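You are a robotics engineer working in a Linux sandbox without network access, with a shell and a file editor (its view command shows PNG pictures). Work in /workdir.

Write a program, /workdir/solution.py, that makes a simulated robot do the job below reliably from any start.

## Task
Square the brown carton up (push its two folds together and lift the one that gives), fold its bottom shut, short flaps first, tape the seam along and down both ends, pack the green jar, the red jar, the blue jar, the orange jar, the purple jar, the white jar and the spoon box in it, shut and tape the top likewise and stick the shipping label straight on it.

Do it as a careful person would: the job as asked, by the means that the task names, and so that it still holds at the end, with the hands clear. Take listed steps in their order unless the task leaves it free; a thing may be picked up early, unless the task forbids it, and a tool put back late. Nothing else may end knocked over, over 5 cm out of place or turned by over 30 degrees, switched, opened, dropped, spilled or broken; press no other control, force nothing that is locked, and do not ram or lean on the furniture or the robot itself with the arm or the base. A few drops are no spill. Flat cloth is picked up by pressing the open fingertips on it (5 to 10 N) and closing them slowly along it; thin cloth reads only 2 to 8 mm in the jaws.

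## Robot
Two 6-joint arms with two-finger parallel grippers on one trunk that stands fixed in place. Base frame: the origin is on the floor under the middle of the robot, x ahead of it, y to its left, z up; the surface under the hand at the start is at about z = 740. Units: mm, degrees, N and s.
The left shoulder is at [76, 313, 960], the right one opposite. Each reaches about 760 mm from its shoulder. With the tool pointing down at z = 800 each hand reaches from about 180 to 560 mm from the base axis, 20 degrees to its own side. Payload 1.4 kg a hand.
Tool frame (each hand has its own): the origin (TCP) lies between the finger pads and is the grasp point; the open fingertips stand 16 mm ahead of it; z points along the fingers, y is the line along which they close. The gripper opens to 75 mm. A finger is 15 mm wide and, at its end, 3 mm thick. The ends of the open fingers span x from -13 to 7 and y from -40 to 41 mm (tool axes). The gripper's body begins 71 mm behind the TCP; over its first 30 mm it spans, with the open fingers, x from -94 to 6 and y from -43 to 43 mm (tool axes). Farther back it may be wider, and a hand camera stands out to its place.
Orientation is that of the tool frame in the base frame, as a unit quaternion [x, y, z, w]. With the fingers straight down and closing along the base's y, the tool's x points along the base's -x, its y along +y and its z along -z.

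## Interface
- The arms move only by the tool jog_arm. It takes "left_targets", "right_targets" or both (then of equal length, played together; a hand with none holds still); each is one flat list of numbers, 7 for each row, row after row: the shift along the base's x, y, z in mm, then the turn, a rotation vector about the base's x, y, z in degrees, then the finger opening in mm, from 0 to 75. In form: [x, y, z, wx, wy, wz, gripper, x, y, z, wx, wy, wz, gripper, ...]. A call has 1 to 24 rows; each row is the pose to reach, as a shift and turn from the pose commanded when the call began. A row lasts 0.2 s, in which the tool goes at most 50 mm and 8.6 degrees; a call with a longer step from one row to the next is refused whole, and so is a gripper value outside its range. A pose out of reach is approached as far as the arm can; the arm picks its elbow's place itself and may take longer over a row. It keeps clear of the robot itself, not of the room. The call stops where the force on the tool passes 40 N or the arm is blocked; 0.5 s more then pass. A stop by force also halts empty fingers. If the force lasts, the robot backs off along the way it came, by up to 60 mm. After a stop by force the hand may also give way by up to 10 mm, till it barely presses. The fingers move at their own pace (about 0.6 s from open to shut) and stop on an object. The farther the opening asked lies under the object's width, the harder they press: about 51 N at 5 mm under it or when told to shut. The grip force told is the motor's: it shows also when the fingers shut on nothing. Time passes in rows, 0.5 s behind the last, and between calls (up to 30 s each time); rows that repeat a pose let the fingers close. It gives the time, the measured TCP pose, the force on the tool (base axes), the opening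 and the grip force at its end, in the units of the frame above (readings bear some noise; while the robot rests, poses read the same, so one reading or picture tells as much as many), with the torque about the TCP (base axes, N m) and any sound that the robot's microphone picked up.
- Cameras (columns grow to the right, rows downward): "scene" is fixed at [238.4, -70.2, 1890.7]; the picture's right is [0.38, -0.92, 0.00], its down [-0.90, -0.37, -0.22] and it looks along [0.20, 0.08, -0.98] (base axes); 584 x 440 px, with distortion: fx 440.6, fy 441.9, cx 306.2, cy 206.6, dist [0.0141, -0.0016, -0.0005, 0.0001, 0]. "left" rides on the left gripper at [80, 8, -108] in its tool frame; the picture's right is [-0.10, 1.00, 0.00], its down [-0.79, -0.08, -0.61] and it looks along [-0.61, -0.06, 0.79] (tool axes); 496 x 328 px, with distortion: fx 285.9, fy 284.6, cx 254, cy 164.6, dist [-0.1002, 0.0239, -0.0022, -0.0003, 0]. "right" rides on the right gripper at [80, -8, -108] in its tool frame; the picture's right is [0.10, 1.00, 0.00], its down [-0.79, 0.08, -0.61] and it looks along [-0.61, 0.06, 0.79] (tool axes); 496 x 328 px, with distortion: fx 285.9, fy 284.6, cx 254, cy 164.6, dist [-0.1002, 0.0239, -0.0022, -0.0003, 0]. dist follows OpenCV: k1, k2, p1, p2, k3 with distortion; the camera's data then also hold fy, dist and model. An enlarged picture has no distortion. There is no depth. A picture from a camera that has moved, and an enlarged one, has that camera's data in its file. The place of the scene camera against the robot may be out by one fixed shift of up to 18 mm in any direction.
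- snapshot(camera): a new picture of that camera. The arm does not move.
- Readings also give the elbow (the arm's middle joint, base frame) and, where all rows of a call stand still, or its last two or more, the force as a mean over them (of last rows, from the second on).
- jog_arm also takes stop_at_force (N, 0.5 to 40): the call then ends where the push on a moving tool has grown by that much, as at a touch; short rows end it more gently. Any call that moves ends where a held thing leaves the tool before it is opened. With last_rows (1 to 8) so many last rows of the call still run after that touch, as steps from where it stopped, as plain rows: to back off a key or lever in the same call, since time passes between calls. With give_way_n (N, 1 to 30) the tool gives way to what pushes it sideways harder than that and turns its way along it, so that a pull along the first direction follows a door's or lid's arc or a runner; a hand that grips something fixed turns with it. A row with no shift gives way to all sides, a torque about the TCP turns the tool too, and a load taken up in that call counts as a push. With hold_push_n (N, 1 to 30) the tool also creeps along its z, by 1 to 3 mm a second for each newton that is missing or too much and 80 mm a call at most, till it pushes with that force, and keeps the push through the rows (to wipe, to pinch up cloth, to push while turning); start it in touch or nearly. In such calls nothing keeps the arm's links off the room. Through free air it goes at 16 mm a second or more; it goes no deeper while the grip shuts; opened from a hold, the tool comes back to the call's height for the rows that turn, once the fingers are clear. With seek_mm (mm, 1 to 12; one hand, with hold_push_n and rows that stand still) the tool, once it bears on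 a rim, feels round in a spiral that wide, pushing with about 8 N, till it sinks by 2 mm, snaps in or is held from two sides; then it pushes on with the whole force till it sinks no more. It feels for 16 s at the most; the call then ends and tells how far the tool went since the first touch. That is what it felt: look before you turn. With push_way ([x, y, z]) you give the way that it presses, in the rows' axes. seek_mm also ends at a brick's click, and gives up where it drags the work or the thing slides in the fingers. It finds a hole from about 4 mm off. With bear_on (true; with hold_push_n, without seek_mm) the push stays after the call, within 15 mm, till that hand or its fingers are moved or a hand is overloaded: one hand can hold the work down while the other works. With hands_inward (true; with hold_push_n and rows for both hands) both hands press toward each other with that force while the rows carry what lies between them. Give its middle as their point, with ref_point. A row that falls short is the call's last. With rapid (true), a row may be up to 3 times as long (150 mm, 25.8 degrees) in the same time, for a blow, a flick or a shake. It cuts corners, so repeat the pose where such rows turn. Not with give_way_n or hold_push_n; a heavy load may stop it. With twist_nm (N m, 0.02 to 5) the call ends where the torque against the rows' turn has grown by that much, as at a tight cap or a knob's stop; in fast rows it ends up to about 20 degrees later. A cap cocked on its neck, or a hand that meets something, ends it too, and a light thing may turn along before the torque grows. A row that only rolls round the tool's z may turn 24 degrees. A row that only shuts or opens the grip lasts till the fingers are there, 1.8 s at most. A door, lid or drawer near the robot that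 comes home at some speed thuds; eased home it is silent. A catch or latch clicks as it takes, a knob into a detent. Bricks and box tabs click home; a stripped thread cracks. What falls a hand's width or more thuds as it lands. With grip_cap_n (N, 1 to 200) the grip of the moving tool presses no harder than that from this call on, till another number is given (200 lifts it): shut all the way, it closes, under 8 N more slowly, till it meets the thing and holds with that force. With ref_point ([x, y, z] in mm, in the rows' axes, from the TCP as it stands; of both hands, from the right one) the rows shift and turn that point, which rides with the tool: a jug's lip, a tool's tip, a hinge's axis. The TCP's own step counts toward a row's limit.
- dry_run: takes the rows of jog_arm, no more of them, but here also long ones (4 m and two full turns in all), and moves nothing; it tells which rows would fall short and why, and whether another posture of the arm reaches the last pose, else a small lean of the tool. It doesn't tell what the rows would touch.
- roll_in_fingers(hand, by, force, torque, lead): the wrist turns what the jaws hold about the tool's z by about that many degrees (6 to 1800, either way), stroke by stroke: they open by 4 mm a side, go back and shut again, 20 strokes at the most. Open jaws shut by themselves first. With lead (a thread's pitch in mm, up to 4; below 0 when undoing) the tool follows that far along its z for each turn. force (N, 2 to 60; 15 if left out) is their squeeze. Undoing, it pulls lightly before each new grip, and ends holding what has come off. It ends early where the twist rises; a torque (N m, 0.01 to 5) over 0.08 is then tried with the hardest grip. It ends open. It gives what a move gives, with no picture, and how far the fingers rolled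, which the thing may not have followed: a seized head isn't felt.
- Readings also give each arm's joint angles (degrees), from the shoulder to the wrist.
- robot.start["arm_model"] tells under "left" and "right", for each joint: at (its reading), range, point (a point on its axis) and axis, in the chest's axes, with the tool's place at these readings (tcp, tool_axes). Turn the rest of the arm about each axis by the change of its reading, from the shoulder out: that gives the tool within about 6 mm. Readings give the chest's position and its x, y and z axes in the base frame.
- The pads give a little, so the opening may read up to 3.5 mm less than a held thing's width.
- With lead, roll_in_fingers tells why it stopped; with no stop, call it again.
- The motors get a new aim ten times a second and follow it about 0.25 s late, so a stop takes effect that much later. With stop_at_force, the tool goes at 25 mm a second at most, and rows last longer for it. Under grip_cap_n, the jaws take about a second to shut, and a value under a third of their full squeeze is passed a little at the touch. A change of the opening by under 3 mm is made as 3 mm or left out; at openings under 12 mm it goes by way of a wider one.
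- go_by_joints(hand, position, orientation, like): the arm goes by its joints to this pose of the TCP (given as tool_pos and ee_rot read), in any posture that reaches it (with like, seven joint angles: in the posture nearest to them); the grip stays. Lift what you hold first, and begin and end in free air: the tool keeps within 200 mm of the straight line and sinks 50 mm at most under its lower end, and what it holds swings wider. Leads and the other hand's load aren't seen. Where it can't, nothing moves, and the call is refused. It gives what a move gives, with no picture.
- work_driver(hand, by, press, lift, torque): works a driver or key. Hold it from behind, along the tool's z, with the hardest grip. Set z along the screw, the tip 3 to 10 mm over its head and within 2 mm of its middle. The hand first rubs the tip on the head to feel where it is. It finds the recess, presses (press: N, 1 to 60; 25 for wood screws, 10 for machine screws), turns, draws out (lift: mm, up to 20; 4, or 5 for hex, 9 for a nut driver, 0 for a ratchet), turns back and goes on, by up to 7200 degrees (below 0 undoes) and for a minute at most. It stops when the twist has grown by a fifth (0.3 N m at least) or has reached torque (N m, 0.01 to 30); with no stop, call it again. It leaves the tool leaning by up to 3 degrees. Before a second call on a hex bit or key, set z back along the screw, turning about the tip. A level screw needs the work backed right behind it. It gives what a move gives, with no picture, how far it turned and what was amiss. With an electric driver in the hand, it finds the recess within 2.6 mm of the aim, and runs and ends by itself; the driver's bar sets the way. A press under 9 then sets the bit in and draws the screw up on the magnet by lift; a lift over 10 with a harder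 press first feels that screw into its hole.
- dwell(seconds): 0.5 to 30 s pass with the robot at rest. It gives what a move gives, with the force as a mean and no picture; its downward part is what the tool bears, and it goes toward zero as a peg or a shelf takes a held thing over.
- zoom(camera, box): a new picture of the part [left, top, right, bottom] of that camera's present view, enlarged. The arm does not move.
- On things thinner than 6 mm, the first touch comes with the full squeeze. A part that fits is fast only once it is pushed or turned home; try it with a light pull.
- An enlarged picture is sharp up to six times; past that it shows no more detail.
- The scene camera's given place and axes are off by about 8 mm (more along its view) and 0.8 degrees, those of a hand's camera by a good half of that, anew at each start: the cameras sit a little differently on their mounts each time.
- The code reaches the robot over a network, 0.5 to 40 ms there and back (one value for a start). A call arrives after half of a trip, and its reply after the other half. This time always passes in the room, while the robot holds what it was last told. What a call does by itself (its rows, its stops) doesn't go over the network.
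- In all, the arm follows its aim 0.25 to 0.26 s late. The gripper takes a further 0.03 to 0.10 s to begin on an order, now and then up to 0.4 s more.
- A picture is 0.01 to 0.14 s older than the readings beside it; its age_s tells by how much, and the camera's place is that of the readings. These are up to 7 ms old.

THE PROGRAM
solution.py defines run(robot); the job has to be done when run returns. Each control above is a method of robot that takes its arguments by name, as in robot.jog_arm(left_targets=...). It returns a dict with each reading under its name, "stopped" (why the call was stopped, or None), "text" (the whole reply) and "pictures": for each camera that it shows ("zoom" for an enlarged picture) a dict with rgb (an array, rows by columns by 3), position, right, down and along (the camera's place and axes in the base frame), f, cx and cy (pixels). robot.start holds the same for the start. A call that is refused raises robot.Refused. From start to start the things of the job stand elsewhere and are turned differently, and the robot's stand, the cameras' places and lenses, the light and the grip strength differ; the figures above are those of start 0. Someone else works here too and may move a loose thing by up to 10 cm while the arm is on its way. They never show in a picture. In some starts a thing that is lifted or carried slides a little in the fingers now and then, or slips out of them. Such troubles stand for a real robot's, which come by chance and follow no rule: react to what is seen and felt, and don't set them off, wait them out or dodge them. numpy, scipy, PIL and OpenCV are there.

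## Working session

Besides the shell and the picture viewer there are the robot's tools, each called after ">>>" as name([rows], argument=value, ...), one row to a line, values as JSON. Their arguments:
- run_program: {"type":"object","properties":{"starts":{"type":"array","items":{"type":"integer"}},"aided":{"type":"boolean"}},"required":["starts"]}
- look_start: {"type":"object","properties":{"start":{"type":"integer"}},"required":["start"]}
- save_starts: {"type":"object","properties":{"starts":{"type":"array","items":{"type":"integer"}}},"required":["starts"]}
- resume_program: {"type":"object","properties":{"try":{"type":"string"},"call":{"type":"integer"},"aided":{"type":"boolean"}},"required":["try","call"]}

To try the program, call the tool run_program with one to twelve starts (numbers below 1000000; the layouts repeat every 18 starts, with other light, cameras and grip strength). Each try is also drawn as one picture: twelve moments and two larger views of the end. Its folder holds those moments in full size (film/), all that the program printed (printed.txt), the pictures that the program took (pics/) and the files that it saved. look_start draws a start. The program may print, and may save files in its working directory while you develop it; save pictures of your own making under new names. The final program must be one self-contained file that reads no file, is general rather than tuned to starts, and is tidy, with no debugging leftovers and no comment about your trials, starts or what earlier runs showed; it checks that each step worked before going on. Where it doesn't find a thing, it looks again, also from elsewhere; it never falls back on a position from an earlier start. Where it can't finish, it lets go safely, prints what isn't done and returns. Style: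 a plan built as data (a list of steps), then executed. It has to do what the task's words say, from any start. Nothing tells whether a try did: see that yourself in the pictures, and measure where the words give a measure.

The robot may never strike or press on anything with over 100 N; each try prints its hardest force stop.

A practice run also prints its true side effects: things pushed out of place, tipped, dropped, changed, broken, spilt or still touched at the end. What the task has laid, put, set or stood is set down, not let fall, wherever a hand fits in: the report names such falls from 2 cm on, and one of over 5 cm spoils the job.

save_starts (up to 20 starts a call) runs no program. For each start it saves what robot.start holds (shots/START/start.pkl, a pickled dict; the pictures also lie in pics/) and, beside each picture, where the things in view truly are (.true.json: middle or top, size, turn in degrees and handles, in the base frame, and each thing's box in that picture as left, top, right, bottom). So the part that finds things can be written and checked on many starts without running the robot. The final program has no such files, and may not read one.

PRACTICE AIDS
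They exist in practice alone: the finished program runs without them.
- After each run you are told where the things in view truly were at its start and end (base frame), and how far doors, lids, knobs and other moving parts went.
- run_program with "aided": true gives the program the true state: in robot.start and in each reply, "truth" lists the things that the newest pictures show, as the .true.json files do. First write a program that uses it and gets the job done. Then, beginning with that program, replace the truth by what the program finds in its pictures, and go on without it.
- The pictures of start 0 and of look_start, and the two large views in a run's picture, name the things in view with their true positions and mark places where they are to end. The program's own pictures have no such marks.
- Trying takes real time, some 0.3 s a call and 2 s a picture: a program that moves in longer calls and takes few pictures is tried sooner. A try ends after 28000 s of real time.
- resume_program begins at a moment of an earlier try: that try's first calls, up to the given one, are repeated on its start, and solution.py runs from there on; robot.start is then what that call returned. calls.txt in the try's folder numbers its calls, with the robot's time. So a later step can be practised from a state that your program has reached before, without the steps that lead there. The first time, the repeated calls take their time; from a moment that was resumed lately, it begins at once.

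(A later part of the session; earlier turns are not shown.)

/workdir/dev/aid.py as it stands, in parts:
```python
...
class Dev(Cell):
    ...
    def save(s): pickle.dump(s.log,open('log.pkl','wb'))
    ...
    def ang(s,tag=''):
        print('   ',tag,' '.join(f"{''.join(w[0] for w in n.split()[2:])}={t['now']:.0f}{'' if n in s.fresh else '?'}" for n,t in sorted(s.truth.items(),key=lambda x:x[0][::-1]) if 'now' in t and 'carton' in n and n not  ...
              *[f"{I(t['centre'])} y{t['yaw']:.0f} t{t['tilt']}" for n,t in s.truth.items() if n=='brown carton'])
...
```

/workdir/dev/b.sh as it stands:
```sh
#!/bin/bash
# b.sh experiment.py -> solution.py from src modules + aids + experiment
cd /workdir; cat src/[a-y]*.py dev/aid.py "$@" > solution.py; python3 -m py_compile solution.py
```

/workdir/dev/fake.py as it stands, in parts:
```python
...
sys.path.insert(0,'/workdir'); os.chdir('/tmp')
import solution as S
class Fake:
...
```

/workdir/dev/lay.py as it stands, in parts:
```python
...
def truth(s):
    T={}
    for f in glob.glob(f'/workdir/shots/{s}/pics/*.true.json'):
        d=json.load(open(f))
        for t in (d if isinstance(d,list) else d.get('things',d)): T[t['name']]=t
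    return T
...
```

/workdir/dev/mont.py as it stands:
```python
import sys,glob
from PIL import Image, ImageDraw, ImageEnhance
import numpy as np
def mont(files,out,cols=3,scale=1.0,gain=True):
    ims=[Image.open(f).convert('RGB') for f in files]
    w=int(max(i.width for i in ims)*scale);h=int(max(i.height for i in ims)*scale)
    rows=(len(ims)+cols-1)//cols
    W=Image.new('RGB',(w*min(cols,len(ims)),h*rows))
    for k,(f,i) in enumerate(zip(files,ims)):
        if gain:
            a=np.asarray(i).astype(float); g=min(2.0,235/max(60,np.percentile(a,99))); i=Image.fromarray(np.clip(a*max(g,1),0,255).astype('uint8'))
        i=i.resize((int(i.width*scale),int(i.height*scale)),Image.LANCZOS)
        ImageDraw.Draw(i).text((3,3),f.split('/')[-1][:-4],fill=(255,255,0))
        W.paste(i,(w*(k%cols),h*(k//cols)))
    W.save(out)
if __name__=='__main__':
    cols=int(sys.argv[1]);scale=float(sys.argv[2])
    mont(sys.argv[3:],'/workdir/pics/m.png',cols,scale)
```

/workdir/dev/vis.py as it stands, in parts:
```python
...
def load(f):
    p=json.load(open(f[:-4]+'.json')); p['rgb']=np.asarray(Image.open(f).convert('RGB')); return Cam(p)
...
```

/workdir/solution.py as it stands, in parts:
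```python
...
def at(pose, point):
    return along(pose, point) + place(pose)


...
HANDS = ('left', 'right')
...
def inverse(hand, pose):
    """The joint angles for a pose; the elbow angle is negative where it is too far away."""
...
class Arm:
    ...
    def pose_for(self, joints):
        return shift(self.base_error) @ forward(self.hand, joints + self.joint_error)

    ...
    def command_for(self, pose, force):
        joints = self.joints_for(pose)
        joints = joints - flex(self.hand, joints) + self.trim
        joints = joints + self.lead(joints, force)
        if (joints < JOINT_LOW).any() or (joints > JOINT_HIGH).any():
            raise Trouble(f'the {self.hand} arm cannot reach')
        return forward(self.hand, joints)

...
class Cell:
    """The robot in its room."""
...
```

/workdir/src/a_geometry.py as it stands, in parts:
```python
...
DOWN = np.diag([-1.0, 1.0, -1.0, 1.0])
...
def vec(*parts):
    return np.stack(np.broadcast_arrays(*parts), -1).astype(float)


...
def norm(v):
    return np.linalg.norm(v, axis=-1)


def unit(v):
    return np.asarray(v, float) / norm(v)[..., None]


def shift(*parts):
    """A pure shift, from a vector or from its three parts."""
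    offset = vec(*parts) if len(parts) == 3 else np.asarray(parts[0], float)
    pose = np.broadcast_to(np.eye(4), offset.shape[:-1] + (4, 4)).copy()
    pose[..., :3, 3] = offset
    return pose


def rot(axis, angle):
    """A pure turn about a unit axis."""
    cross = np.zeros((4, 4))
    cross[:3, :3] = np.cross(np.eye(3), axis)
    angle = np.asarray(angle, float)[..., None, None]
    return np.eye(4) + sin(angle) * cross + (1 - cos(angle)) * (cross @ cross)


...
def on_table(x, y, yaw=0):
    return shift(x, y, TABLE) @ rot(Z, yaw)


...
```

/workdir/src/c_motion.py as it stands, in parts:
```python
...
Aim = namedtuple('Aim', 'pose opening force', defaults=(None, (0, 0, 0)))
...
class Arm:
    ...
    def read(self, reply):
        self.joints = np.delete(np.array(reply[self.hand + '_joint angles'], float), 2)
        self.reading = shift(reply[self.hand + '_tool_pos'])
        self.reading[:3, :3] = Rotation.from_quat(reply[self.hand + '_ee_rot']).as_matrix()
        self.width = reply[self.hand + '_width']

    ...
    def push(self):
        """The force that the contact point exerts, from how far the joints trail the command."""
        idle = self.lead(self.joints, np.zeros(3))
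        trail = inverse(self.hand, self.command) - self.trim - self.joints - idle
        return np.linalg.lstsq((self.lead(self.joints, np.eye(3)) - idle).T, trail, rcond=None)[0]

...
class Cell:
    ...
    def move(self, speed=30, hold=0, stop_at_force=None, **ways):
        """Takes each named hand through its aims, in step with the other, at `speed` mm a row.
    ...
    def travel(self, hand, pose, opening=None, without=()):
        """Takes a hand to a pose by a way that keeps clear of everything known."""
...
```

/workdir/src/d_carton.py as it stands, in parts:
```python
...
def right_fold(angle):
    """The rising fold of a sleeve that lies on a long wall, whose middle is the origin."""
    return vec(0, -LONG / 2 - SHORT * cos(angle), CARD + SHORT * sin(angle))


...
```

```bash
cd /workdir; cat dev/e7.py; cat dev/last.sh; ls runs/018_start6 runs/018_start6/film; sed -n '/class TDev/,$p' dev/lib.py
```

```text
def run(robot):
    d=TDev(robot,CAL6)
    try:
        lam=22; w=34
        C=A(373,-70,0); RL=Rx(-25)@Ry(-10)@DOWN; RR=Rx(lam)@Ry(-15)@DOWN
        cl=A(0,-3,16); cr=A(0,-w/2,16); d.x['point']={'left':cl,'right':cr}
        L0=C+[-15,185,742.8]
        def arc(t):
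            dz=np.interp(t,[20,70],[1,3.5-w*sd(lam)])
            return C+[-15,-35,743.5]+150*A(0,-cd(t),sd(t))+[0,0,dz]+[0,-np.interp(t,[20,70],[0,1])*(3.5+dz*cd(max(t,70)))/sd(max(t,70)),0]
        R0=arc(2)
        d.mv(left=at(L0+[0,6,130],RL,cl),right=at(R0+[0,-6,130],RR,cr,w),joint=True)
        d.mv(left=at(L0+[0,6,0],RL,cl),right=at(R0+[0,-6,0],RR,cr,w),v=15,hold=2)
        def go(steps):
            W=[],[]
            for t,f in steps:
                P=arc(t); L=L0+[0,np.interp(t,[45,100],[0,4]),0]; u=unit(L-P)
                W[0].append(at(L,RL,cl,0,-f*u*[1,1,0])); W[1].append(at(P,RR,cr,w,f*u+[0,0,-2*(t>90)]))
            d.mv(left=W[0],right=W[1],v=12); d.ang()
        go([(2,4),(2,12),(5,13),(8,13),(14,12),(25,11),(35,8),(45,5),(55,3),(70,2),(85,2),(95,2)])
        def off():
            d.mv(right=[at(arc(85)+[0,0,8],RR,cr,w,[0,0,0]),at(arc(85)+[0,-130,8],RR,cr,w)],v=20,hold=2); d.ang()
        d.mv(right=(None,None,w,[0,1.5,-6]),hold=2); d.ang()
        d.mv(left=[at(L0+[0,12,2],RL,cl,0,[0,0,0]),at(L0+[0,12,22],RL,cl),at(L0+[0,5,22],RL,cl)],v=15)
        d.mv(right=at(arc(90),RR,cr,w,[0,0,0]),hold=1); d.ang()
        S=A(0,-140,0)
        d.mv(left=at(L0+S+[0,3.5,22],RL,cl),right=at(arc(90)+S,RR,cr,w),v=12,hold=1); d.ang(); d.st()
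        d.mv(right=at(arc(105)+S,RR,cr,w,[0,1,-4]),v=10,hold=1); d.ang()
        d.mv(left=at(L0+S+[0,160,160],RL,cl,0,[0,0,0]),hold=1);  d.mv(left=at(L0+[0,130,230],RL,cl,0,[0,0,0]))
        cu=A(0,w/2,16); d.x['point']['right']=cu
        top=lambda t: C+S+[-15,-35,747]+150*A(0,-cd(t),sd(t))+[0,24,0]
        for t in(120,135,150,165,172,177):
            d.mv(right=at(top(t),Rx(0 if t>140 else 10)@Ry(-15)@DOWN,cu,w,[0,0,-1]),v=12,hold=1); d.st(f't{t}',['right']); d.ang()
        d.call('dwell',seconds=2); d.zoom_at(C+[0,0,800],420)
        for t in(160,140,120,105,90):
            d.mv(right=at(top(t)+[0,0,5],Ry(-15)@DOWN,cu,w,[0,0,0]),v=12,hold=1); d.ang()
        d.mv(right=at(top(90)+[0,0,40],Ry(-15)@DOWN,cu,w,[0,0,0]),v=12,hold=1); d.call('dwell',seconds=10); d.ang()
    finally: d.save()
#!/bin/bash
# last.sh cols scale sedrange [run]
cd /workdir; R=${4:-$(ls -d runs/* | tail -1)}; python3 dev/mont.py $1 $2 $(ls $R/pics/*.png | grep -v '/000_' | sed -n "$3")
runs/018_start6:
calls.txt
film
film.png
log.pkl
pics
printed.txt
solution.py

runs/018_start6/film:
00_0s.png
01_0s.png
02_0s.png
03_6s.png
04_6s.png
05_6s.png
06_6s.png
07_6s.png
08_6s.png
09_11s.png
10_11s.png
11_11s.png
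class TDev(Dev):
    """works in true coordinates; s.aim is the true pose aimed at, s.cmd the pose commanded"""
    def __init__(s,robot,cal,state=None):
        s.cal=cal; Dev.__init__(s,robot)
        s.aim={h:[*s.true(h),s.cmd[h][2],np.zeros(3)] for h in s.cmd}; s.x={'load':{},'point':{h:A(0,0,14) for h in s.cmd}}
        if state: s.cmd,s.aim,s.n,s.scene,s.truth,s.x=state
        else: s.scene={k:v for k,v in robot.start['pictures']['scene'].items() if k!='rgb'}
    def note(s,kind,r,**kw):
        Dev.note(s,kind,r,**kw)
        if hasattr(s,'aim'): s.log[-1]['state']=pickle.loads(pickle.dumps((s.cmd,s.aim,s.n,s.scene,s.truth,s.x))); s.log[-1]['cal']=s.cal
    def to_true(s,h,p,R):
        q=ik(h,p,R); p,R=fk(h,q+s.cal[h][:6]+flex(h,q)); return p+s.cal[h][12:15],R
    def bend(s,h,q,F):
        P,X,p,R=fk_all(h,q); tau=np.einsum('ij,ij->i',X,np.cross(p+R@s.x['point'][h]-P,F))
        if h in s.x['load']: w,c=s.x['load'][h]; tau+=np.einsum('ij,ij->i',X,np.cross(p+R@A(c)-P,[0,0,w]))
        return np.degrees(tau/1000/KP)
    def felt(s,h):
        q=q6(s.last[h+'_joint angles']); dq=ik(h,*s.cmd[h][:2])-q-s.bend(h,q,np.zeros(3))
        J=A([s.bend(h,q,f)-s.bend(h,q,0*f) for f in np.eye(3)]).T
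        return np.linalg.lstsq(J,dq,rcond=None)[0]
    def to_read(s,h,p,R,F):
        q=ik(h,p-s.cal[h][12:15],R); assert q[0]<900,('far',h,p); b=s.bend(h,q,F); q=q-s.cal[h][:6]; q=q-flex(h,q)+b
        assert (q>LO).all() and (q<HI).all(),('limit',h,p,q)
        return fk(h,q)
    def true(s,h):
        q=q6(s.last[h+'_joint angles']); p,R=fk(h,q+s.cal[h][:6]+flex(h,q)); return p+s.cal[h][12:15]+s.pos(h)-fk(h,q)[0],R
    def mv(s,left=None,right=None,v=35,w=7,df=3,hold=0,joint=False,**kw):
        way={h:[tuple(y)+(None,)*(4-len(y)) for y in([x] if isinstance(x,tuple) else x)] for h,x in(('left',left),('right',right)) if x is not None}
        n=len(next(iter(way.values()))); rows={h:[] for h in way}; cur={h:list(s.aim[h]) for h in way}
        for i in range(n):
            nx={h:[cur[h][k] if way[h][i][k] is None else (A(way[h][i][k]) if k!=2 else way[h][i][k]) for k in range(4)] for h in way}
            m=max(1,*[int(np.ceil(max(np.linalg.norm(nx[h][0]-cur[h][0])/v,np.linalg.norm(rvec(nx[h][1]@cur[h][1].T))/w,np.linalg.norm(nx[h][3]-cur[h][3])/df)-1e-6)) for h in way])
            if joint: m=max(m,*[len(qpath(h,ik(h,*cur[h][:2]),ik(h,*nx[h][:2]))) for h in way])
            for h in way:
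                d=rvec(nx[h][1]@cur[h][1].T); qa,qb=ik(h,*cur[h][:2]),ik(h,*nx[h][:2])
                for j in range(1,m+1): rows[h].append([*(fk(h,qa+(qb-qa)*j/m) if joint else (cur[h][0]+(nx[h][0]-cur[h][0])*j/m,rv(d*j/m)@cur[h][1])),nx[h][2],cur[h][3]+(nx[h][3]-cur[h][3])*j/m])
            cur=nx
        for h in way: rows[h]+=[rows[h][-1]]*hold
        read={h:[[*s.to_read(h,p,R,F),g] for p,R,g,F in rows[h]] for h in way}
        for a in range(0,len(next(iter(rows.values()))),24):
            args={h+'_targets':[float(x) for p,R,g in read[h][a:a+24] for x in(*(p-s.cmd[h][0]),*rvec(R@s.cmd[h][1].T),g)] for h in way}
            r=s.r.jog_arm(**args,**kw); s.n+=1; s.last.update(r)
            extra=[l for l in r['text'].split('\n') if not any(l.startswith(k) for k in('stop','t:','left_','right_','chest','left joints','right joints'))]
            short=r['stopped'] or any('reach' in l or 'short' in l for l in extra)
            for h in way:
                s.cmd[h]=list(read[h][a:a+24][-1]); s.aim[h]=list(rows[h][a:a+24][-1])
                if short: s.cmd[h][:2]=[s.pos(h),s.rot(h)]; s.aim[h][:2]=s.true(h); s.aim[h][3]=np.zeros(3)
            s.note('jog',r)
            if extra or r['stopped']: print(f'[{s.n}]',r['stopped'],'|',extra)
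            if short: return r
        return r
    def st(s,tag='',hs=('left','right')):
        o=f'[{s.n}] t={s.last["t"]:.0f} {tag}'
        for h in hs:
            p,R=s.true(h); c=s.x['point'][h]; o+=f' |{h[0].upper()} p{(p+R@c).round()} e{(p+R@c-s.aim[h][0]-s.aim[h][1]@c).round()} F{s.felt(h)} w{s.last[h+"_width"]:.0f}'.replace('. ',' ').replace('.]',']').replace('  ',' ')
        print(o)
    def tr(s,*keys):
        for n,t in s.truth.items():
            if any(k in n for k in keys): print('   ',n.replace('brown carton ',''),{k:v for k,v in t.items() if k in('centre','yaw','tilt','now','axis','foot_top_z','handles') and not(k=='handles' and 'carton' in n)})
    def ang(s):
        print('   ',' '.join(f"{''.join(w[0] for w in n.split()[2:])}={t['now']:.0f}" for n,t in sorted(s.truth.items(),key=lambda x:x[0][::-1]) if 'now' in t and 'carton' in n),[(t['centre'],t['yaw'],t['tilt']) for n,t in s.truth.items() if n=='brown carton'])
def resume(robot,run,call,cal=CAL6):
    import glob
    for e in pickle.load(open(f'/workdir/runs/{run}/log.pkl','rb')):
        if e['n']==call and 'state' in e: return TDev(robot,cal,e['state'])
def tip(p,R,g=0,F=None): return (A(p)-R[:,2]*16,R,g,F)
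def at(p,R,c,g=0,F=None): return (A(p)-R@A(c),R,g,F)
def sd(a): return np.sin(np.radians(a))
def cd(a): return np.cos(np.radians(a))
```

View /workdir/runs/018_start6/film.png

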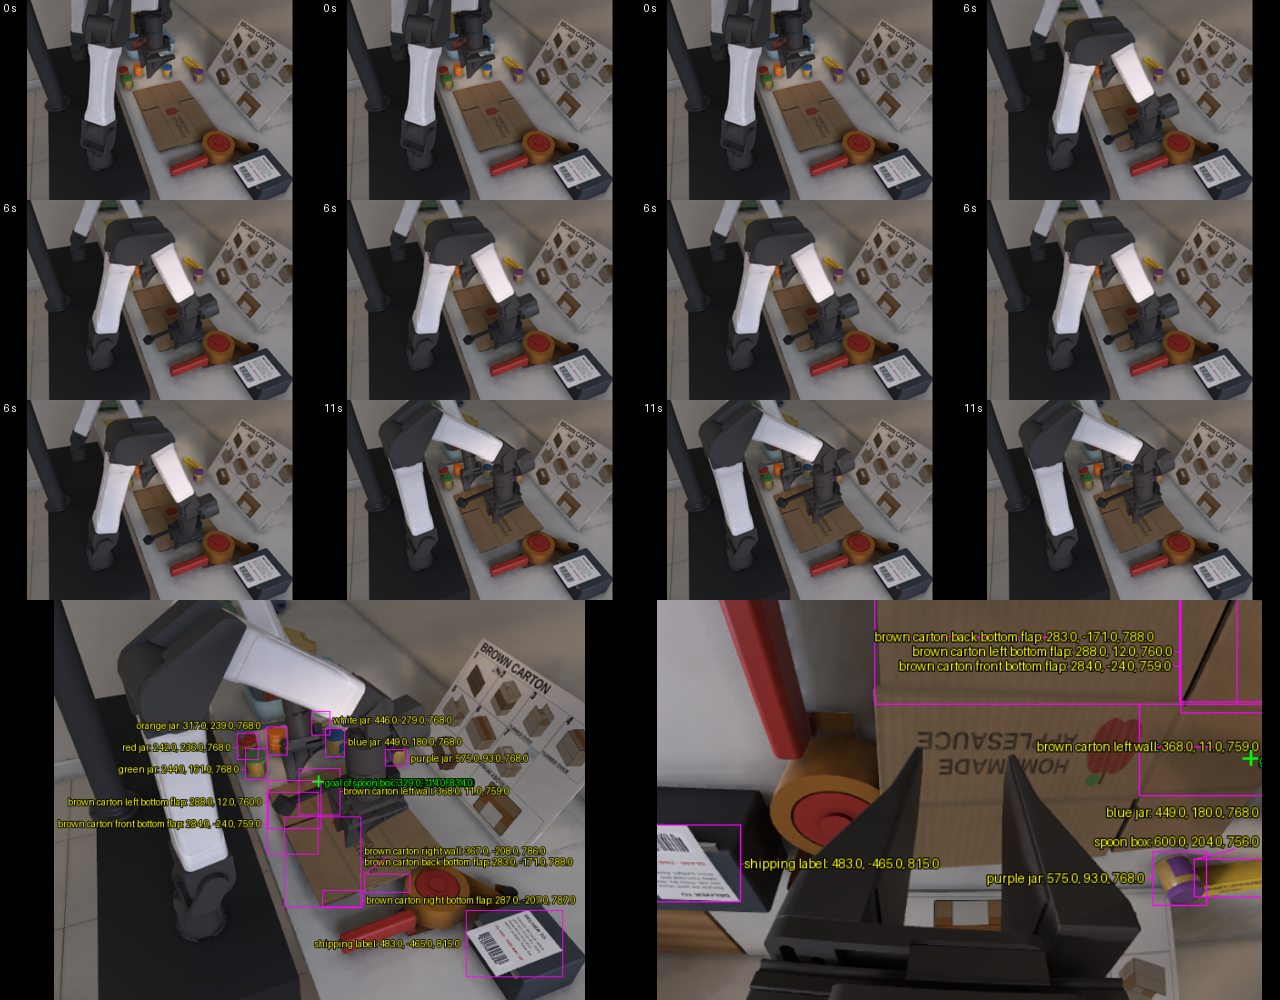

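```bash
cd /workdir; cat runs/018_start6/calls.txt | cut -c1-200; cat > dev/t9.py <<'E'
import sys; sys.path.insert(0,'/workdir'); 
import numpy as np, pickle
from solution import *
L=pickle.load(open(sys.argv[1]+'/log.pkl','rb'))
for e in L:
    for h in HANDS:
        T=e['arms'][h]['pose']; w=e[h+'_width']
        c=np.array([[x,y,16] for x in(-5,7) for y in ((-3,3) if h=='left' else (-w/2,))])
        print(e['n'],h,np.round(T[:3,2],2),np.round(T[:3,1],2),at(T,c).round(1).tolist(),e[h+'_force'])
E
python3 dev/t9.py runs/018_start6; python3 - <<'E'
import pickle,numpy as np,sys
sys.path.insert(0,'/workdir')
L=pickle.load(open('/workdir/runs/017_start6/log.pkl','rb'))
for e in L[:4]:
    if 'state' in e:
        a=e['state'][1]
        for h in a: print(e['n'],h,a[h][0].round(1),a[h][1][:,2].round(2),a[h][3].round(1))
E
```

```text
1 2.5 s jog_arm
2 4.7 s jog_arm
3 6.2 s jog_arm
4 10.9 s jog_arm
1 left [ 0.  -0.4 -0.9] [-0.   0.9 -0.4] [[319.4, 120.9, 813.4], [319.4, 126.4, 811.0], [307.4, 120.9, 813.4], [307.4, 126.4, 811.0]] [0.7, 0.3, 0.8]
1 right [ 0.  -0.1 -1. ] [-0.   1.  -0.1] [[283.7, -80.7, 944.2], [271.7, -80.7, 944.1]] [-0.7, 0.3, -0.9]
2 left [ 0.  -0.4 -0.9] [-0.   0.9 -0.4] [[319.2, 120.9, 813.3], [319.2, 126.4, 810.9], [307.2, 120.9, 813.3], [307.2, 126.4, 810.9]] [-0.5, 0.6, -0.3]
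2 right [ 0.1  0.3 -0.9] [0.  1.  0.3] [[316.5, -261.6, 820.5], [304.6, -261.1, 818.9]] [1.1, 0.0, -0.4]
3 left [ 0.  -0.4 -0.9] [-0.   0.9 -0.4] [[319.1, 121.0, 743.9], [319.1, 126.5, 741.4], [307.1, 120.9, 743.9], [307.1, 126.4, 741.4]] [-0.8, -0.4, 1.5]
3 right [ 0.1  0.3 -0.9] [0.  1.  0.3] [[317.5, -261.9, 750.6], [305.6, -261.5, 749.0]] [0.6, 0.0, 0.6]
4 left [-0.  -0.5 -0.9] [-0.   0.9 -0.5] [[313.7, 88.1, 743.5], [313.7, 93.4, 740.6], [301.7, 88.1, 743.6], [301.7, 93.4, 740.7]] [0.7, 1.2, 0.9]
4 right [ 0.1  0.1 -1. ] [-0.   1.   0.1] [[312.1, -249.2, 875.2], [300.1, -249.4, 873.7]] [-1.1, 0.2, 0.6]
1 left [355.2 130.4 885.8] [ 0.17 -0.42 -0.89] [0. 0. 0.]
1 right [ 353.9 -250.9  900.4] [ 0.26  0.36 -0.9 ] [0. 0. 0.]
2 left [355.2 130.4 755.8] [ 0.17 -0.42 -0.89] [0. 0. 0.]
2 right [ 353.9 -250.9  770.4] [ 0.26  0.36 -0.9 ] [0. 0. 0.]
3 left [355.2 125.9 755.8] [ 0.17 -0.42 -0.89] [ 0.  -2.1  0. ]
3 right [ 353.9 -155.5  892.2] [ 0.26  0.36 -0.9 ] [ 0.   2.1 -0.9]
```

```bash
cd /workdir; cat > dev/x2.py <<'E'
def run(robot):
    d=Dev(robot,6)
    try:
        L,R=d.arms['left'],d.arms['right']
        L.contact=vec(0,-3,16); R.contact=vec(0,-17,16)
        def poses(x,zl,zr,t,off=0):
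            tr=d.truth['brown carton']; base=on_table(*tr['centre'][:2],tr['yaw']+90); ins=3.5*(abs(x)>50)
            return (base@shift(x,110+off-ins,zl)@rot(X,-25)@DOWN@shift(-L.contact), base@shift(right_fold(t)+vec(x,-off+ins,zr))@rot(X,22)@DOWN@shift(-R.contact))
        l,r=poses(-15,2.8,1,2,6)
        d.travel('left',shift(0,0,70)@l,0); d.travel('right',shift(0,0,70)@r,34)
        for x,zl,zr,f in[(-15,2.8,1,13),(-15,2.8,1,18),(-15,2.8,3,13),(-15,2.8,3,18),(-15,2.8,-2,13),(-15,2.8,-2,18),(-15,5,1,13),(-15,5,1,18),(-15,5,3,18),(-15,5,-2,18),(-60,2.8,1,13),(-60,2.8,1,18),(-60,5,1,18),(-15,2.8,-5,18)]:
            l,r=poses(x,zl,zr,2,6); d.move(speed=15,hold=1,left=Aim(l),right=Aim(r))
            W=[poses(x,zl,zr,t) for t in(2,2,5,8,12,5,2)]; F=[4,f,f,f,f,f,4]
            u=[unit(at(l,L.contact)-at(r,R.contact))*k for (l,r),k in zip(W,F)]
            def go(a,b,hold=1): d.move(speed=14,hold=hold,left=[Aim(w[0],0,-p*(X+Y)) for w,p in zip(W[a:b],u[a:b])],right=[Aim(w[1],34,p) for w,p in zip(W[a:b],u[a:b])])
            def rep(): return f"lw={d.truth['brown carton left wall']['now']:.1f}{'' if 'brown carton left wall' in d.fresh else '?'} zl={at(L.pose,L.contact)[2]-740:.1f} zr={at(R.pose,R.contact)[2]-740:.1f} D={norm(at(L.pose,L.contact)-at(R.pose,R.contact)):.1f} F={L.push()[1]:.1f},{R.push()[1]:.1f} cz={d.truth['brown carton']['centre'][2]}"
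            go(0,2); a=rep(); go(2,5); b=rep(); go(5,7,0)
            print(x,zl,zr,f,'|',a,'|',b)
            l,r=poses(x,zl,zr,2,8); d.move(speed=15,hold=1,left=Aim(l),right=Aim(r))
        d.ang()
    finally: d.save()
E
dev/b.sh dev/x2.py
```

```text
(no output)
```

>>> run_program(starts=[6], aided=true)

```text
start 6: the program ran to its end; ended at 101 s after 72 calls; force stops 0; side effects: parcel white is still touched; picture: runs/019_start6/film.png
truly, at the start (base frame, mm): brown carton middle [373.0, 5.0, 742.0], turned -90.0 degrees; green jar middle [244.0, 161.0, 768.0], turned 162.0 degrees; brown carton inside top [333.0, 5.0, 818.0], turned -90.0 degrees; red jar middle [242.0, 236.0, 768.0], turned 97.0 degrees; blue jar middle [449.0, 180.0, 768.0], turned 134.0 degrees; orange jar middle [317.0, 239.0, 768.0], turned -89.0 degrees; purple jar middle [575.0, 93.0, 768.0], turned -171.0 degrees; white jar middle [446.0, 279.0, 768.0], turned -28.0 degrees; spoon box middle [600.0, 204.0, 756.0], turned 100.0 degrees; shipping label middle [483.0, -465.0, 815.0], turned -90.0 degrees; brown carton front bottom flap middle [289.0, 5.0, 742.0], turned to 0.0 degrees (shut 90.0, open 0.0); brown carton left bottom flap middle [293.0, 40.0, 748.0], turned to 0.0 degrees (shut 90.0, open 0.0); brown carton back bottom flap middle [289.0, -145.0, 751.0], turned to 0.0 degrees (shut 90.0, open 0.0); brown carton left wall middle [373.0, 40.0, 748.0], turned to 2.0 degrees (shut 90.0, open 0.0); brown carton back wall middle [373.0, -145.0, 751.0], turned to 178.0 degrees (shut 90.0, open 0.0); brown carton right bottom flap middle [293.0, -180.0, 744.0], turned to -0.0 degrees (shut 90.0, open 0.0)
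truly, at the end (base frame, mm): brown carton middle [377.0, 145.0, 742.0], turned -93.0 degrees; green jar middle [228.0, 191.0, 768.0], turned -164.0 degrees; brown carton inside top [338.0, 147.0, 818.0], turned -93.0 degrees; blue jar middle [474.0, 276.0, 768.0], turned 135.0 degrees; orange jar middle [290.0, 286.0, 768.0], turned -79.0 degrees; purple jar middle [575.0, 93.0, 768.0], turned -171.0 degrees; white jar middle [472.0, 324.0, 768.0], turned -24.0 degrees; spoon box middle [600.0, 204.0, 756.0], turned 100.0 degrees; shipping label middle [483.0, -465.0, 815.0], turned -90.0 degrees; brown carton right wall middle [367.0, -40.0, 744.0], turned to 2.0 degrees (shut 90.0, open 0.0); brown carton left wall middle [379.0, 180.0, 748.0], turned to 2.0 degrees (shut 90.0, open 0.0); brown carton right bottom flap middle [288.0, -35.0, 744.0], turned to -0.1 degrees (shut 90.0, open 0.0); brown carton left bottom flap middle [299.0, 184.0, 748.0], turned to 0.3 degrees (shut 90.0, open 0.0); brown carton back wall middle [369.0, -5.0, 751.0], turned to 178.0 degrees (shut 90.0, open 0.0); brown carton right top flap middle [447.0, -44.0, 744.0], turned to -0.0 degrees (shut 90.0, open 0.0); brown carton back bottom flap middle [286.0, 0.0, 751.0], turned to 0.5 degrees (shut 90.0, open 0.0)
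truly, parts that move: brown carton front bottom flap turns from 90 (shut) to 0 (open) degrees: 0 at the start, 0 to 0.1 on the way, 0.1 at the end; brown carton left bottom flap turns from 90 (shut) to 0 (open) degrees: 0 at the start, 0 to 0.7 on the way, 0.3 at the end; brown carton back bottom flap turns from 90 (shut) to 0 (open) degrees: 0 at the start, 0 to 0.8 on the way, 0.5 at the end; brown carton left wall turns from 90 (shut) to 0 (open) degrees: 2 at the start, 2 to 11.9 on the way, 2 at the end; brown carton back wall turns from 90 (shut) to 0 (open) degrees: 178 at the start, 168.1 to 178 on the way, 178 at the end; brown carton right bottom flap turns from 90 (shut) to 0 (open) degrees: -0 at the start, -0.2 to -0 on the way, -0.1 at the end; brown carton left top flap turns from 90 (shut) to 0 (open) degrees: 0 at the start, 0 to 0 on the way, -0 at the end; brown carton front top flap turns from 90 (shut) to 0 (open) degrees: 0 at the start, 0 to 0 on the way, 0 at the end
-15 2.8 1 13 | lw=2.0 zl=22.0 zr=23.3 D=299.3 F=-2.2,-0.6 cz=742.0 | lw=2.0 zl=22.0 zr=47.0 D=298.4 F=-2.1,-2.3 cz=742.0
-15 2.8 1 18 | lw=2.0 zl=29.7 zr=30.5 D=275.3 F=-0.3,-0.3 cz=742.0 | lw=2.0 zl=29.8 zr=54.8 D=274.1 F=-0.3,-0.8 cz=742.0
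-15 2.8 3 13 | lw=2.0 zl=20.3 zr=25.9 D=301.9 F=-0.4,0.8 cz=742.0 | lw=2.0 zl=20.3 zr=49.8 D=300.0 F=-0.3,-1.9 cz=742.0
-15 2.8 3 18 | lw=2.0 zl=28.9 zr=32.6 D=277.4 F=-1.2,1.1 cz=742.0 | lw=2.0 zl=28.7 zr=57.6 D=276.1 F=-1.1,-0.4 cz=742.0
-15 2.8 -2 13 | lw=2.0 zl=21.0 zr=21.5 D=301.8 F=-1.7,2.0 cz=742.0 | lw=2.0 zl=20.9 zr=45.2 D=299.2 F=-2.0,-1.3 cz=742.0
-15 2.8 -2 18 | lw=2.0 zl=27.8 zr=28.1 D=276.4 F=0.1,0.9 cz=742.0 | lw=2.0 zl=27.8 zr=52.6 D=274.7 F=0.2,-0.6 cz=742.0
-15 5 1 13 | lw=2.0 zl=22.1 zr=24.3 D=299.4 F=0.5,-0.7 cz=742.0 | lw=2.0 zl=22.1 zr=49.1 D=298.3 F=0.1,-2.2 cz=742.0
-15 5 1 18 | lw=2.0 zl=31.0 zr=34.0 D=271.5 F=-0.8,1.8 cz=742.0 | lw=2.0 zl=31.0 zr=59.0 D=271.4 F=-0.7,0.9 cz=742.0
-15 5 3 18 | lw=2.0 zl=31.6 zr=35.4 D=270.2 F=-1.8,0.1 cz=742.0 | lw=2.0 zl=31.5 zr=61.2 D=268.7 F=-0.2,0.6 cz=742.0
-15 5 -2 18 | lw=2.0 zl=31.0 zr=31.6 D=270.6 F=0.5,1.9 cz=742.0 | lw=2.0 zl=31.0 zr=56.4 D=267.9 F=0.0,-1.1 cz=742.0
-60 2.8 1 13 | lw=2.1 zl=3.9 zr=11.9 D=355.5 F=-11.4,13.6 cz=742.0 | lw=11.6 zl=2.9 zr=36.8 D=354.4 F=-10.8,13.1 cz=742.0
-60 2.8 1 18 | lw=2.0 zl=4.8 zr=12.4 D=352.6 F=-16.3,18.1 cz=742.0 | lw=11.9 zl=4.8 zr=37.7 D=351.8 F=-15.8,17.9 cz=742.0
-60 5 1 18 | lw=2.2 zl=7.5 zr=12.9 D=353.2 F=-17.0,18.3 cz=742.0 | lw=11.8 zl=7.1 zr=38.2 D=352.1 F=-16.5,18.1 cz=742.0
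-15 2.8 -5 18 | lw=2.0 zl=6.1 zr=6.7 D=357.6 F=-17.2,17.6 cz=742.0 | lw=2.0 zl=5.8 zr=30.4 D=357.7 F=-16.7,16.8 cz=749.0
     lw=2 rw=2 [377 145 742] y-93 t0
```

```bash
cd /workdir; python3 - <<'E'
import pickle,numpy as np,sys
sys.path.insert(0,'/workdir')
from solution import *
L=pickle.load(open('/workdir/runs/019_start6/log.pkl','rb'))
for e in L[:9]+L[46:56]:
    t=[t for t in e['truth'] if t['name']=='brown carton']
    print(e['n'],e['t'],at(e['arms']['left']['pose'],[0,-3,16]),at(e['arms']['right']['pose'],[0,-17,16]),[(x['centre'],x['yaw']) for x in t],len(e['truth']))
E
```

```text
1 2.0 [358.  121.  813.2] [278.6 -60.2 943.1] [([373.0, 5.0, 742.0], -90.0)] 16
2 4.2 [357.9 120.9 813.1] [ 356.4 -261.5  820.6] [([373.0, 5.0, 742.0], -90.0)] 16
3 5.9 [358.6 119.9 746.8] [ 356.7 -254.2  754.6] [([373.0, 5.0, 742.0], -90.0)] 16
4 7.5 [364.4  81.7 762. ] [ 353.9 -217.5  763.3] [([373.0, 5.0, 742.0], -90.0)] 16
5 8.9 [364.4  81.7 762. ] [ 354.7 -215.6  787. ] [([373.0, 5.0, 742.0], -90.0)] 16
6 10.6 [360.6 102.9 749.4] [ 356.3 -241.8  754.5] [([373.0, 5.0, 742.0], -90.0)] 16
7 11.6 [360.7 113.9 748. ] [ 357.8 -257.7  752.1] [([373.0, 9.0, 742.0], -90.0)] 16
8 12.5 [360.3 115.6 748. ] [ 357.7 -254.2  751.1] [([373.0, 9.0, 742.0], -90.0)] 16
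9 14.3 [366.2  74.1 769.7] [ 353.2 -200.9  770.5] [([373.0, 17.0, 742.0], -90.0)] 16
47 65.8 [376.  244.2 749.6] [ 344.1 -133.3  751.6] [([383.0, 131.0, 742.0], -95.0)] 16
48 66.7 [375.8 242.9 749.4] [ 344.2 -131.8  748.4] [([383.0, 131.0, 742.0], -95.0)] 16
49 68.5 [365.7 195.8 771. ] [363.  -74.7 771.6] [([386.0, 145.0, 742.0], -95.0)] 16
50 69.8 [365.6 195.8 771. ] [363.1 -70.9 796.4] [([386.0, 145.0, 742.0], -95.0)] 16
51 71.6 [374.7 228.8 751.2] [ 350.9 -111.9  751.8] [([386.0, 145.0, 743.0], -95.0)] 16
52 72.7 [381.1 260.2 747. ] [ 347.5 -120.   746.9] [([387.0, 149.0, 742.0], -96.0)] 16
53 74.3 [339.  266.1 742.8] [ 299.6 -104.8  749.5] [([379.0, 149.0, 742.0], -93.0)] 16
54 76.0 [324.7 255.2 743.9] [309.5 -99.9 751.9] [([379.0, 149.0, 742.0], -92.0)] 16
55 77.3 [324.2 255.3 742.9] [309.8 -97.1 776.8] [([379.0, 149.0, 742.0], -92.0)] 16
56 78.9 [324.5 257.  743.3] [ 305.2 -103.7  750.9] [([378.0, 148.0, 742.0], -93.0)] 16
```

```bash
cd /workdir; python3 - <<'E'
s=open('dev/x2.py').read()
s=s.replace("@rot(X,-25)@DOWN","@rot(X,-25)@rot(Y,-14*(x>-50))@DOWN").replace("@rot(X,22)@DOWN","@rot(X,22)@rot(Y,-15*(x>-50))@DOWN")
s=s.replace("poses(-15,2.8,1,2,6)","poses(-62,2.8,1,2,6)")
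a=s.index("for x,zl,zr,f in["); b=s.index("]:\n",a)
s=s[:a]+"for x,zl,zr,f in[(-62,2.8,z,f) for z in(-3,-1.5,0,2.5) for f in(13,18)]+[(-62,5,-1.5,18),(-62,5,2.5,18),(-62,6.5,0,18)]+[(-20,2.8,z,f) for z in(-3,-1.5,0,2.5) for f in(13,18)]+[(-20,5,0,18)"+s[b:]
s=s.replace('print(x,zl,zr,f,\'|\',a,\'|\',b)','print(x,zl,zr,f,\'|\',a.split(" D")[0],\'|\',b)')
open('dev/x2.py','w').write(s)
E
dev/b.sh dev/x2.py
```

```text
(no output)
```

>>> run_program(starts=[6], aided=true)

```text
start 6: the program ran to its end; ended at 137 s after 102 calls; force stops 0; side effects: none; picture: runs/020_start6/film.png
truly, at the start (base frame, mm): brown carton middle [373.0, 5.0, 742.0], turned -90.0 degrees; green jar middle [244.0, 161.0, 768.0], turned 162.0 degrees; brown carton inside top [333.0, 5.0, 818.0], turned -90.0 degrees; red jar middle [242.0, 236.0, 768.0], turned 97.0 degrees; blue jar middle [449.0, 180.0, 768.0], turned 134.0 degrees; orange jar middle [317.0, 239.0, 768.0], turned -89.0 degrees; purple jar middle [575.0, 93.0, 768.0], turned -171.0 degrees; white jar middle [446.0, 279.0, 768.0], turned -28.0 degrees; spoon box middle [600.0, 204.0, 756.0], turned 100.0 degrees; shipping label middle [483.0, -465.0, 815.0], turned -90.0 degrees; brown carton front bottom flap middle [289.0, 5.0, 742.0], turned to 0.0 degrees (shut 90.0, open 0.0); brown carton left bottom flap middle [293.0, 40.0, 748.0], turned to 0.0 degrees (shut 90.0, open 0.0); brown carton back bottom flap middle [289.0, -145.0, 751.0], turned to 0.0 degrees (shut 90.0, open 0.0); brown carton left wall middle [373.0, 40.0, 748.0], turned to 2.0 degrees (shut 90.0, open 0.0); brown carton back wall middle [373.0, -145.0, 751.0], turned to 178.0 degrees (shut 90.0, open 0.0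); brown carton right bottom flap middle [293.0, -180.0, 744.0], turned to -0.0 degrees (shut 90.0, open 0.0)
truly, at the end (base frame, mm): brown carton middle [388.0, 11.0, 742.0], turned -94.0 degrees; green jar middle [244.0, 161.0, 768.0], turned 162.0 degrees; brown carton inside top [348.0, 14.0, 818.0], turned -94.0 degrees; blue jar middle [449.0, 180.0, 768.0], turned 134.0 degrees; orange jar middle [317.0, 239.0, 768.0], turned -89.0 degrees; purple jar middle [575.0, 93.0, 768.0], turned -171.0 degrees; white jar middle [446.0, 279.0, 768.0], turned -28.0 degrees; spoon box middle [600.0, 204.0, 756.0], turned 100.0 degrees; shipping label middle [483.0, -465.0, 815.0], turned -90.0 degrees; brown carton right wall middle [374.0, -174.0, 744.0], turned to 2.0 degrees (shut 90.0, open 0.0); brown carton right bottom flap middle [294.0, -168.0, 744.0], turned to 0.1 degrees (shut 90.0, open 0.0); brown carton left wall middle [390.0, 46.0, 748.0], turned to 2.0 degrees (shut 90.0, open 0.0); brown carton left bottom flap middle [310.0, 52.0, 748.0], turned to 0.1 degrees (shut 90.0, open 0.0); brown carton back wall middle [377.0, -138.0, 751.0], turned to 178.0 degrees (shut 90.0, open 0.0); red tape gun middle [406.0, -331.0, 769.0], turned 2.0 degrees; brown carton back bottom flap middle [293.0, -132.0, 751.0], turned to 0.0 degrees (shut 90.0, open 0.0)
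truly, parts that move: brown carton front bottom flap turns from 90 (shut) to 0 (open) degrees: 0 at the start, 0 to 0 on the way, -0 at the end; brown carton left bottom flap turns from 90 (shut) to 0 (open) degrees: 0 at the start, 0 to 0.7 on the way, 0.1 at the end; brown carton back bottom flap turns from 90 (shut) to 0 (open) degrees: 0 at the start, -1.5 to 0.4 on the way, 0 at the end; brown carton left wall turns from 90 (shut) to 0 (open) degrees: 2 at the start, 2 to 11.9 on the way, 2 at the end; brown carton back wall turns from 90 (shut) to 0 (open) degrees: 178 at the start, 168.1 to 178 on the way, 178 at the end; brown carton right bottom flap turns from 90 (shut) to 0 (open) degrees: -0 at the start, -0.6 to 0.1 on the way, 0.1 at the end; brown carton left top flap turns from 90 (shut) to 0 (open) degrees: 0 at the start, 0 to 0 on the way, 0 at the end; brown carton front top flap turns from 90 (shut) to 0 (open) degrees: 0 at the start, 0 to 0 on the way, 0 at the end
-62 2.8 -3 13 | lw=2.0 zl=5.6 zr=7.4 | lw=2.0 zl=5.6 zr=30.5 D=355.4 F=-13.7,10.4 cz=749.0
-62 2.8 -3 18 | lw=2.0 zl=5.7 zr=7.3 | lw=11.7 zl=5.8 zr=32.7 D=351.7 F=-18.0,15.8 cz=742.0
-62 2.8 -1.5 13 | lw=2.0 zl=5.3 zr=9.1 | lw=10.8 zl=5.4 zr=32.6 D=353.5 F=-14.0,10.0 cz=742.0
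-62 2.8 -1.5 18 | lw=2.0 zl=6.6 zr=8.9 | lw=11.4 zl=6.4 zr=34.1 D=350.8 F=-19.1,16.3 cz=742.0
-62 2.8 0 13 | lw=2.0 zl=5.4 zr=9.9 | lw=11.3 zl=5.5 zr=34.2 D=354.0 F=-13.3,10.8 cz=742.0
-62 2.8 0 18 | lw=2.0 zl=5.7 zr=10.8 | lw=11.6 zl=5.7 zr=35.8 D=351.0 F=-18.5,15.8 cz=742.0
-62 2.8 2.5 13 | lw=2.0 zl=5.3 zr=11.9 | lw=11.5 zl=5.4 zr=36.8 D=353.9 F=-13.5,10.3 cz=742.0
-62 2.8 2.5 18 | lw=2.0 zl=6.5 zr=12.5 | lw=11.9 zl=6.8 zr=37.5 D=351.5 F=-18.4,15.6 cz=742.0
-62 5 -1.5 18 | lw=2.0 zl=7.9 zr=8.8 | lw=11.3 zl=7.9 zr=33.8 D=351.0 F=-18.2,15.5 cz=742.0
-62 5 2.5 18 | lw=2.0 zl=7.4 zr=12.5 | lw=2.0 zl=7.5 zr=37.5 D=353.2 F=-17.8,15.1 cz=749.0
-62 6.5 0 18 | lw=2.1 zl=9.3 zr=10.0 | lw=11.5 zl=9.2 zr=35.1 D=351.7 F=-17.2,16.5 cz=742.0
-20 2.8 -3 13 | lw=2.0 zl=6.6 zr=6.3 | lw=2.0 zl=6.6 zr=31.1 D=361.0 F=-15.4,9.9 cz=749.0
-20 2.8 -3 18 | lw=2.0 zl=7.5 zr=6.9 | lw=2.0 zl=7.4 zr=31.2 D=358.4 F=-19.2,14.5 cz=749.0
-20 2.8 -1.5 13 | lw=2.0 zl=6.6 zr=8.4 | lw=2.0 zl=6.6 zr=32.6 D=361.4 F=-15.5,11.0 cz=749.0
-20 2.8 -1.5 18 | lw=2.0 zl=7.1 zr=8.5 | lw=2.0 zl=7.1 zr=32.8 D=358.3 F=-20.0,15.2 cz=749.0
-20 2.8 0 13 | lw=2.0 zl=6.2 zr=9.9 | lw=10.8 zl=6.3 zr=34.0 D=359.9 F=-13.8,10.3 cz=742.0
-20 2.8 0 18 | lw=2.0 zl=6.9 zr=10.1 | lw=10.9 zl=6.9 zr=34.3 D=357.9 F=-19.8,14.0 cz=742.0
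-20 2.8 2.5 13 | lw=2.0 zl=6.2 zr=12.6 | lw=11.5 zl=6.2 zr=37.2 D=360.0 F=-14.4,10.3 cz=742.0
-20 2.8 2.5 18 | lw=2.0 zl=6.6 zr=12.7 | lw=11.5 zl=6.8 zr=37.6 D=357.2 F=-18.8,14.6 cz=742.0
-20 5 0 18 | lw=2.0 zl=8.1 zr=10.6 | lw=10.9 zl=7.9 zr=34.6 D=357.2 F=-17.4,12.7 cz=742.0
     lw=2 rw=2 [388 11 742] y-94 t0
```

```bash
cd /workdir; cat > dev/t10.py <<'E'
import sys,pickle,numpy as np,os
sys.path.insert(0,'/workdir/runs/018_start6'); os.chdir('/tmp')
import solution as S
src=open('/workdir/dev/fake.py').read().split('S.run(')[0].replace("import solution as S","")
exec(src)
op=S.Cell.play; k=[0]
def play(s,rows,stop_at_force=None):
    k[0]+=1
    if k[0]==4:
        for i,r in enumerate(rows[:26]):
            a=s.arms['left']; c=a.command_for(r['left'].pose,r['left'].force)
            print(i+1,S.at(r['left'].pose,a.contact),r['left'].force,S.at(a.pose_for(S.inverse('left',c)),a.contact),S.at(r['right'].pose,s.arms['right'].contact),r['right'].force)
        sys.exit()
    return op(s,rows,stop_at_force)
S.Cell.play=play
S.run(Fake(6))
E
python3 dev/t10.py
```

```text
1 [313.  119.5 743.1] [ 0.  -3.2  0. ] [318.8 108.9 749.9] [ 313.  -259.4  749.7] [ 0.   3.2 -0.1]
2 [313.  118.  743.1] [ 0.  -6.5  0. ] [321.1  98.6 754.6] [ 313.  -257.9  749.7] [ 0.   6.5 -0.1]
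3 [313.  116.5 743.1] [ 0.  -9.7  0. ] [323.3  88.6 759.7] [ 313.  -256.4  749.7] [ 0.   9.7 -0.2]
4 [313.  115.  743.1] [  0. -13.   0.] [325.3  78.8 765.2] [ 313.  -254.9  749.7] [ 0.  13.  -0.2]
5 [313.  115.  743.1] [  0. -14.   0.] [325.8  76.3 767. ] [ 313.  -254.4  757.6] [ 0.  14.  -0.5]
6 [313.  115.  743.1] [  0. -14.   0.] [325.8  76.4 766.9] [ 313.  -253.5  765.4] [ 0.  14.  -0.8]
7 [313.  115.  743.1] [  0.  -13.5   0. ] [325.5  77.6 766. ] [ 313.  -252.   773.1] [ 0.  13.5 -1.1]
8 [313.  115.  743.1] [  0.  -12.9   0. ] [325.2  78.9 765.1] [ 313.  -250.5  780.8] [ 0.  12.9 -1.3]
9 [313.  115.  743.1] [  0.  -11.9   0. ] [324.7  81.6 763.3] [ 313.  -245.9  794. ] [ 0.  11.9 -1.6]
10 [313.  115.  743.1] [  0.  -10.8   0. ] [324.   84.2 761.6] [ 313.  -241.3  807.2] [ 0.  10.8 -1.9]
11 [313.  115.  743.1] [ 0.  -9.3  0. ] [323.1  88.2 759.1] [ 313.  -235.1  817.8] [ 0.   9.3 -1.9]
12 [313.  115.  743.1] [ 0.  -7.8  0. ] [322.1  92.2 756.7] [ 313.  -228.9  828.5] [ 0.   7.8 -1.9]
13 [313.  113.5 746.1] [ 0.  -6.3  0. ] [321.1  94.5 757.4] [ 313.  -220.7  837.8] [ 0.   6.3 -1.7]
14 [313.  112.  749.1] [ 0.  -4.8  0. ] [320.1  97.  758.3] [ 313.  -212.5  847.1] [ 0.   4.8 -1.4]
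15 [313.  104.5 752.1] [ 0.  -3.8  0. ] [319.1  92.8 760.2] [ 313.  -209.8  854.8] [ 0.   3.8 -1.2]
16 [313.   97.1 755.1] [ 0.  -2.8  0. ] [318.2  88.3 762. ] [ 313.  -207.1  862.6] [ 0.   2.8 -1. ]
17 [313.   83.7 755.1] [ 0.  -2.5  0. ] [318.   76.  761.8] [ 313.  -210.   867.9] [ 0.   2.5 -0.9]
18 [313.   70.3 755.1] [ 0.  -2.2  0. ] [317.6  63.6 761.5] [ 313.  -212.8  873.2] [ 0.   2.2 -0.9]
19 [313.   56.9 755.1] [ 0.  -1.8  0. ] [317.3  51.2 761.2] [ 313.  -215.7  878.6] [ 0.   1.8 -0.8]
20 [313.   43.4 755.1] [ 0.  -1.8  0. ] [317.2  37.9 761.3] [ 313.  -217.8  881.4] [ 0.   1.8 -0.9]
21 [313.   29.9 755.1] [ 0.  -1.8  0. ] [317.1  24.7 761.4] [ 313.  -220.   884.2] [ 0.   1.8 -0.9]
22 [313.   16.4 755.1] [ 0.  -1.8  0. ] [317.   11.5 761.5] [ 313.  -222.2  887.1] [ 0.   1.8 -1. ]
23 [313.    3.5 755.1] [ 0.  -1.7  0. ] [317.   -1.5 761.6] [ 313.  -217.9  886.2] [ 0.   1.7 -1. ]
24 [313.   -9.5 755.1] [ 0.  -1.7  0. ] [316.9 -14.4 761.8] [ 313.  -213.5  885.3] [ 0.   1.7 -1.1]
```

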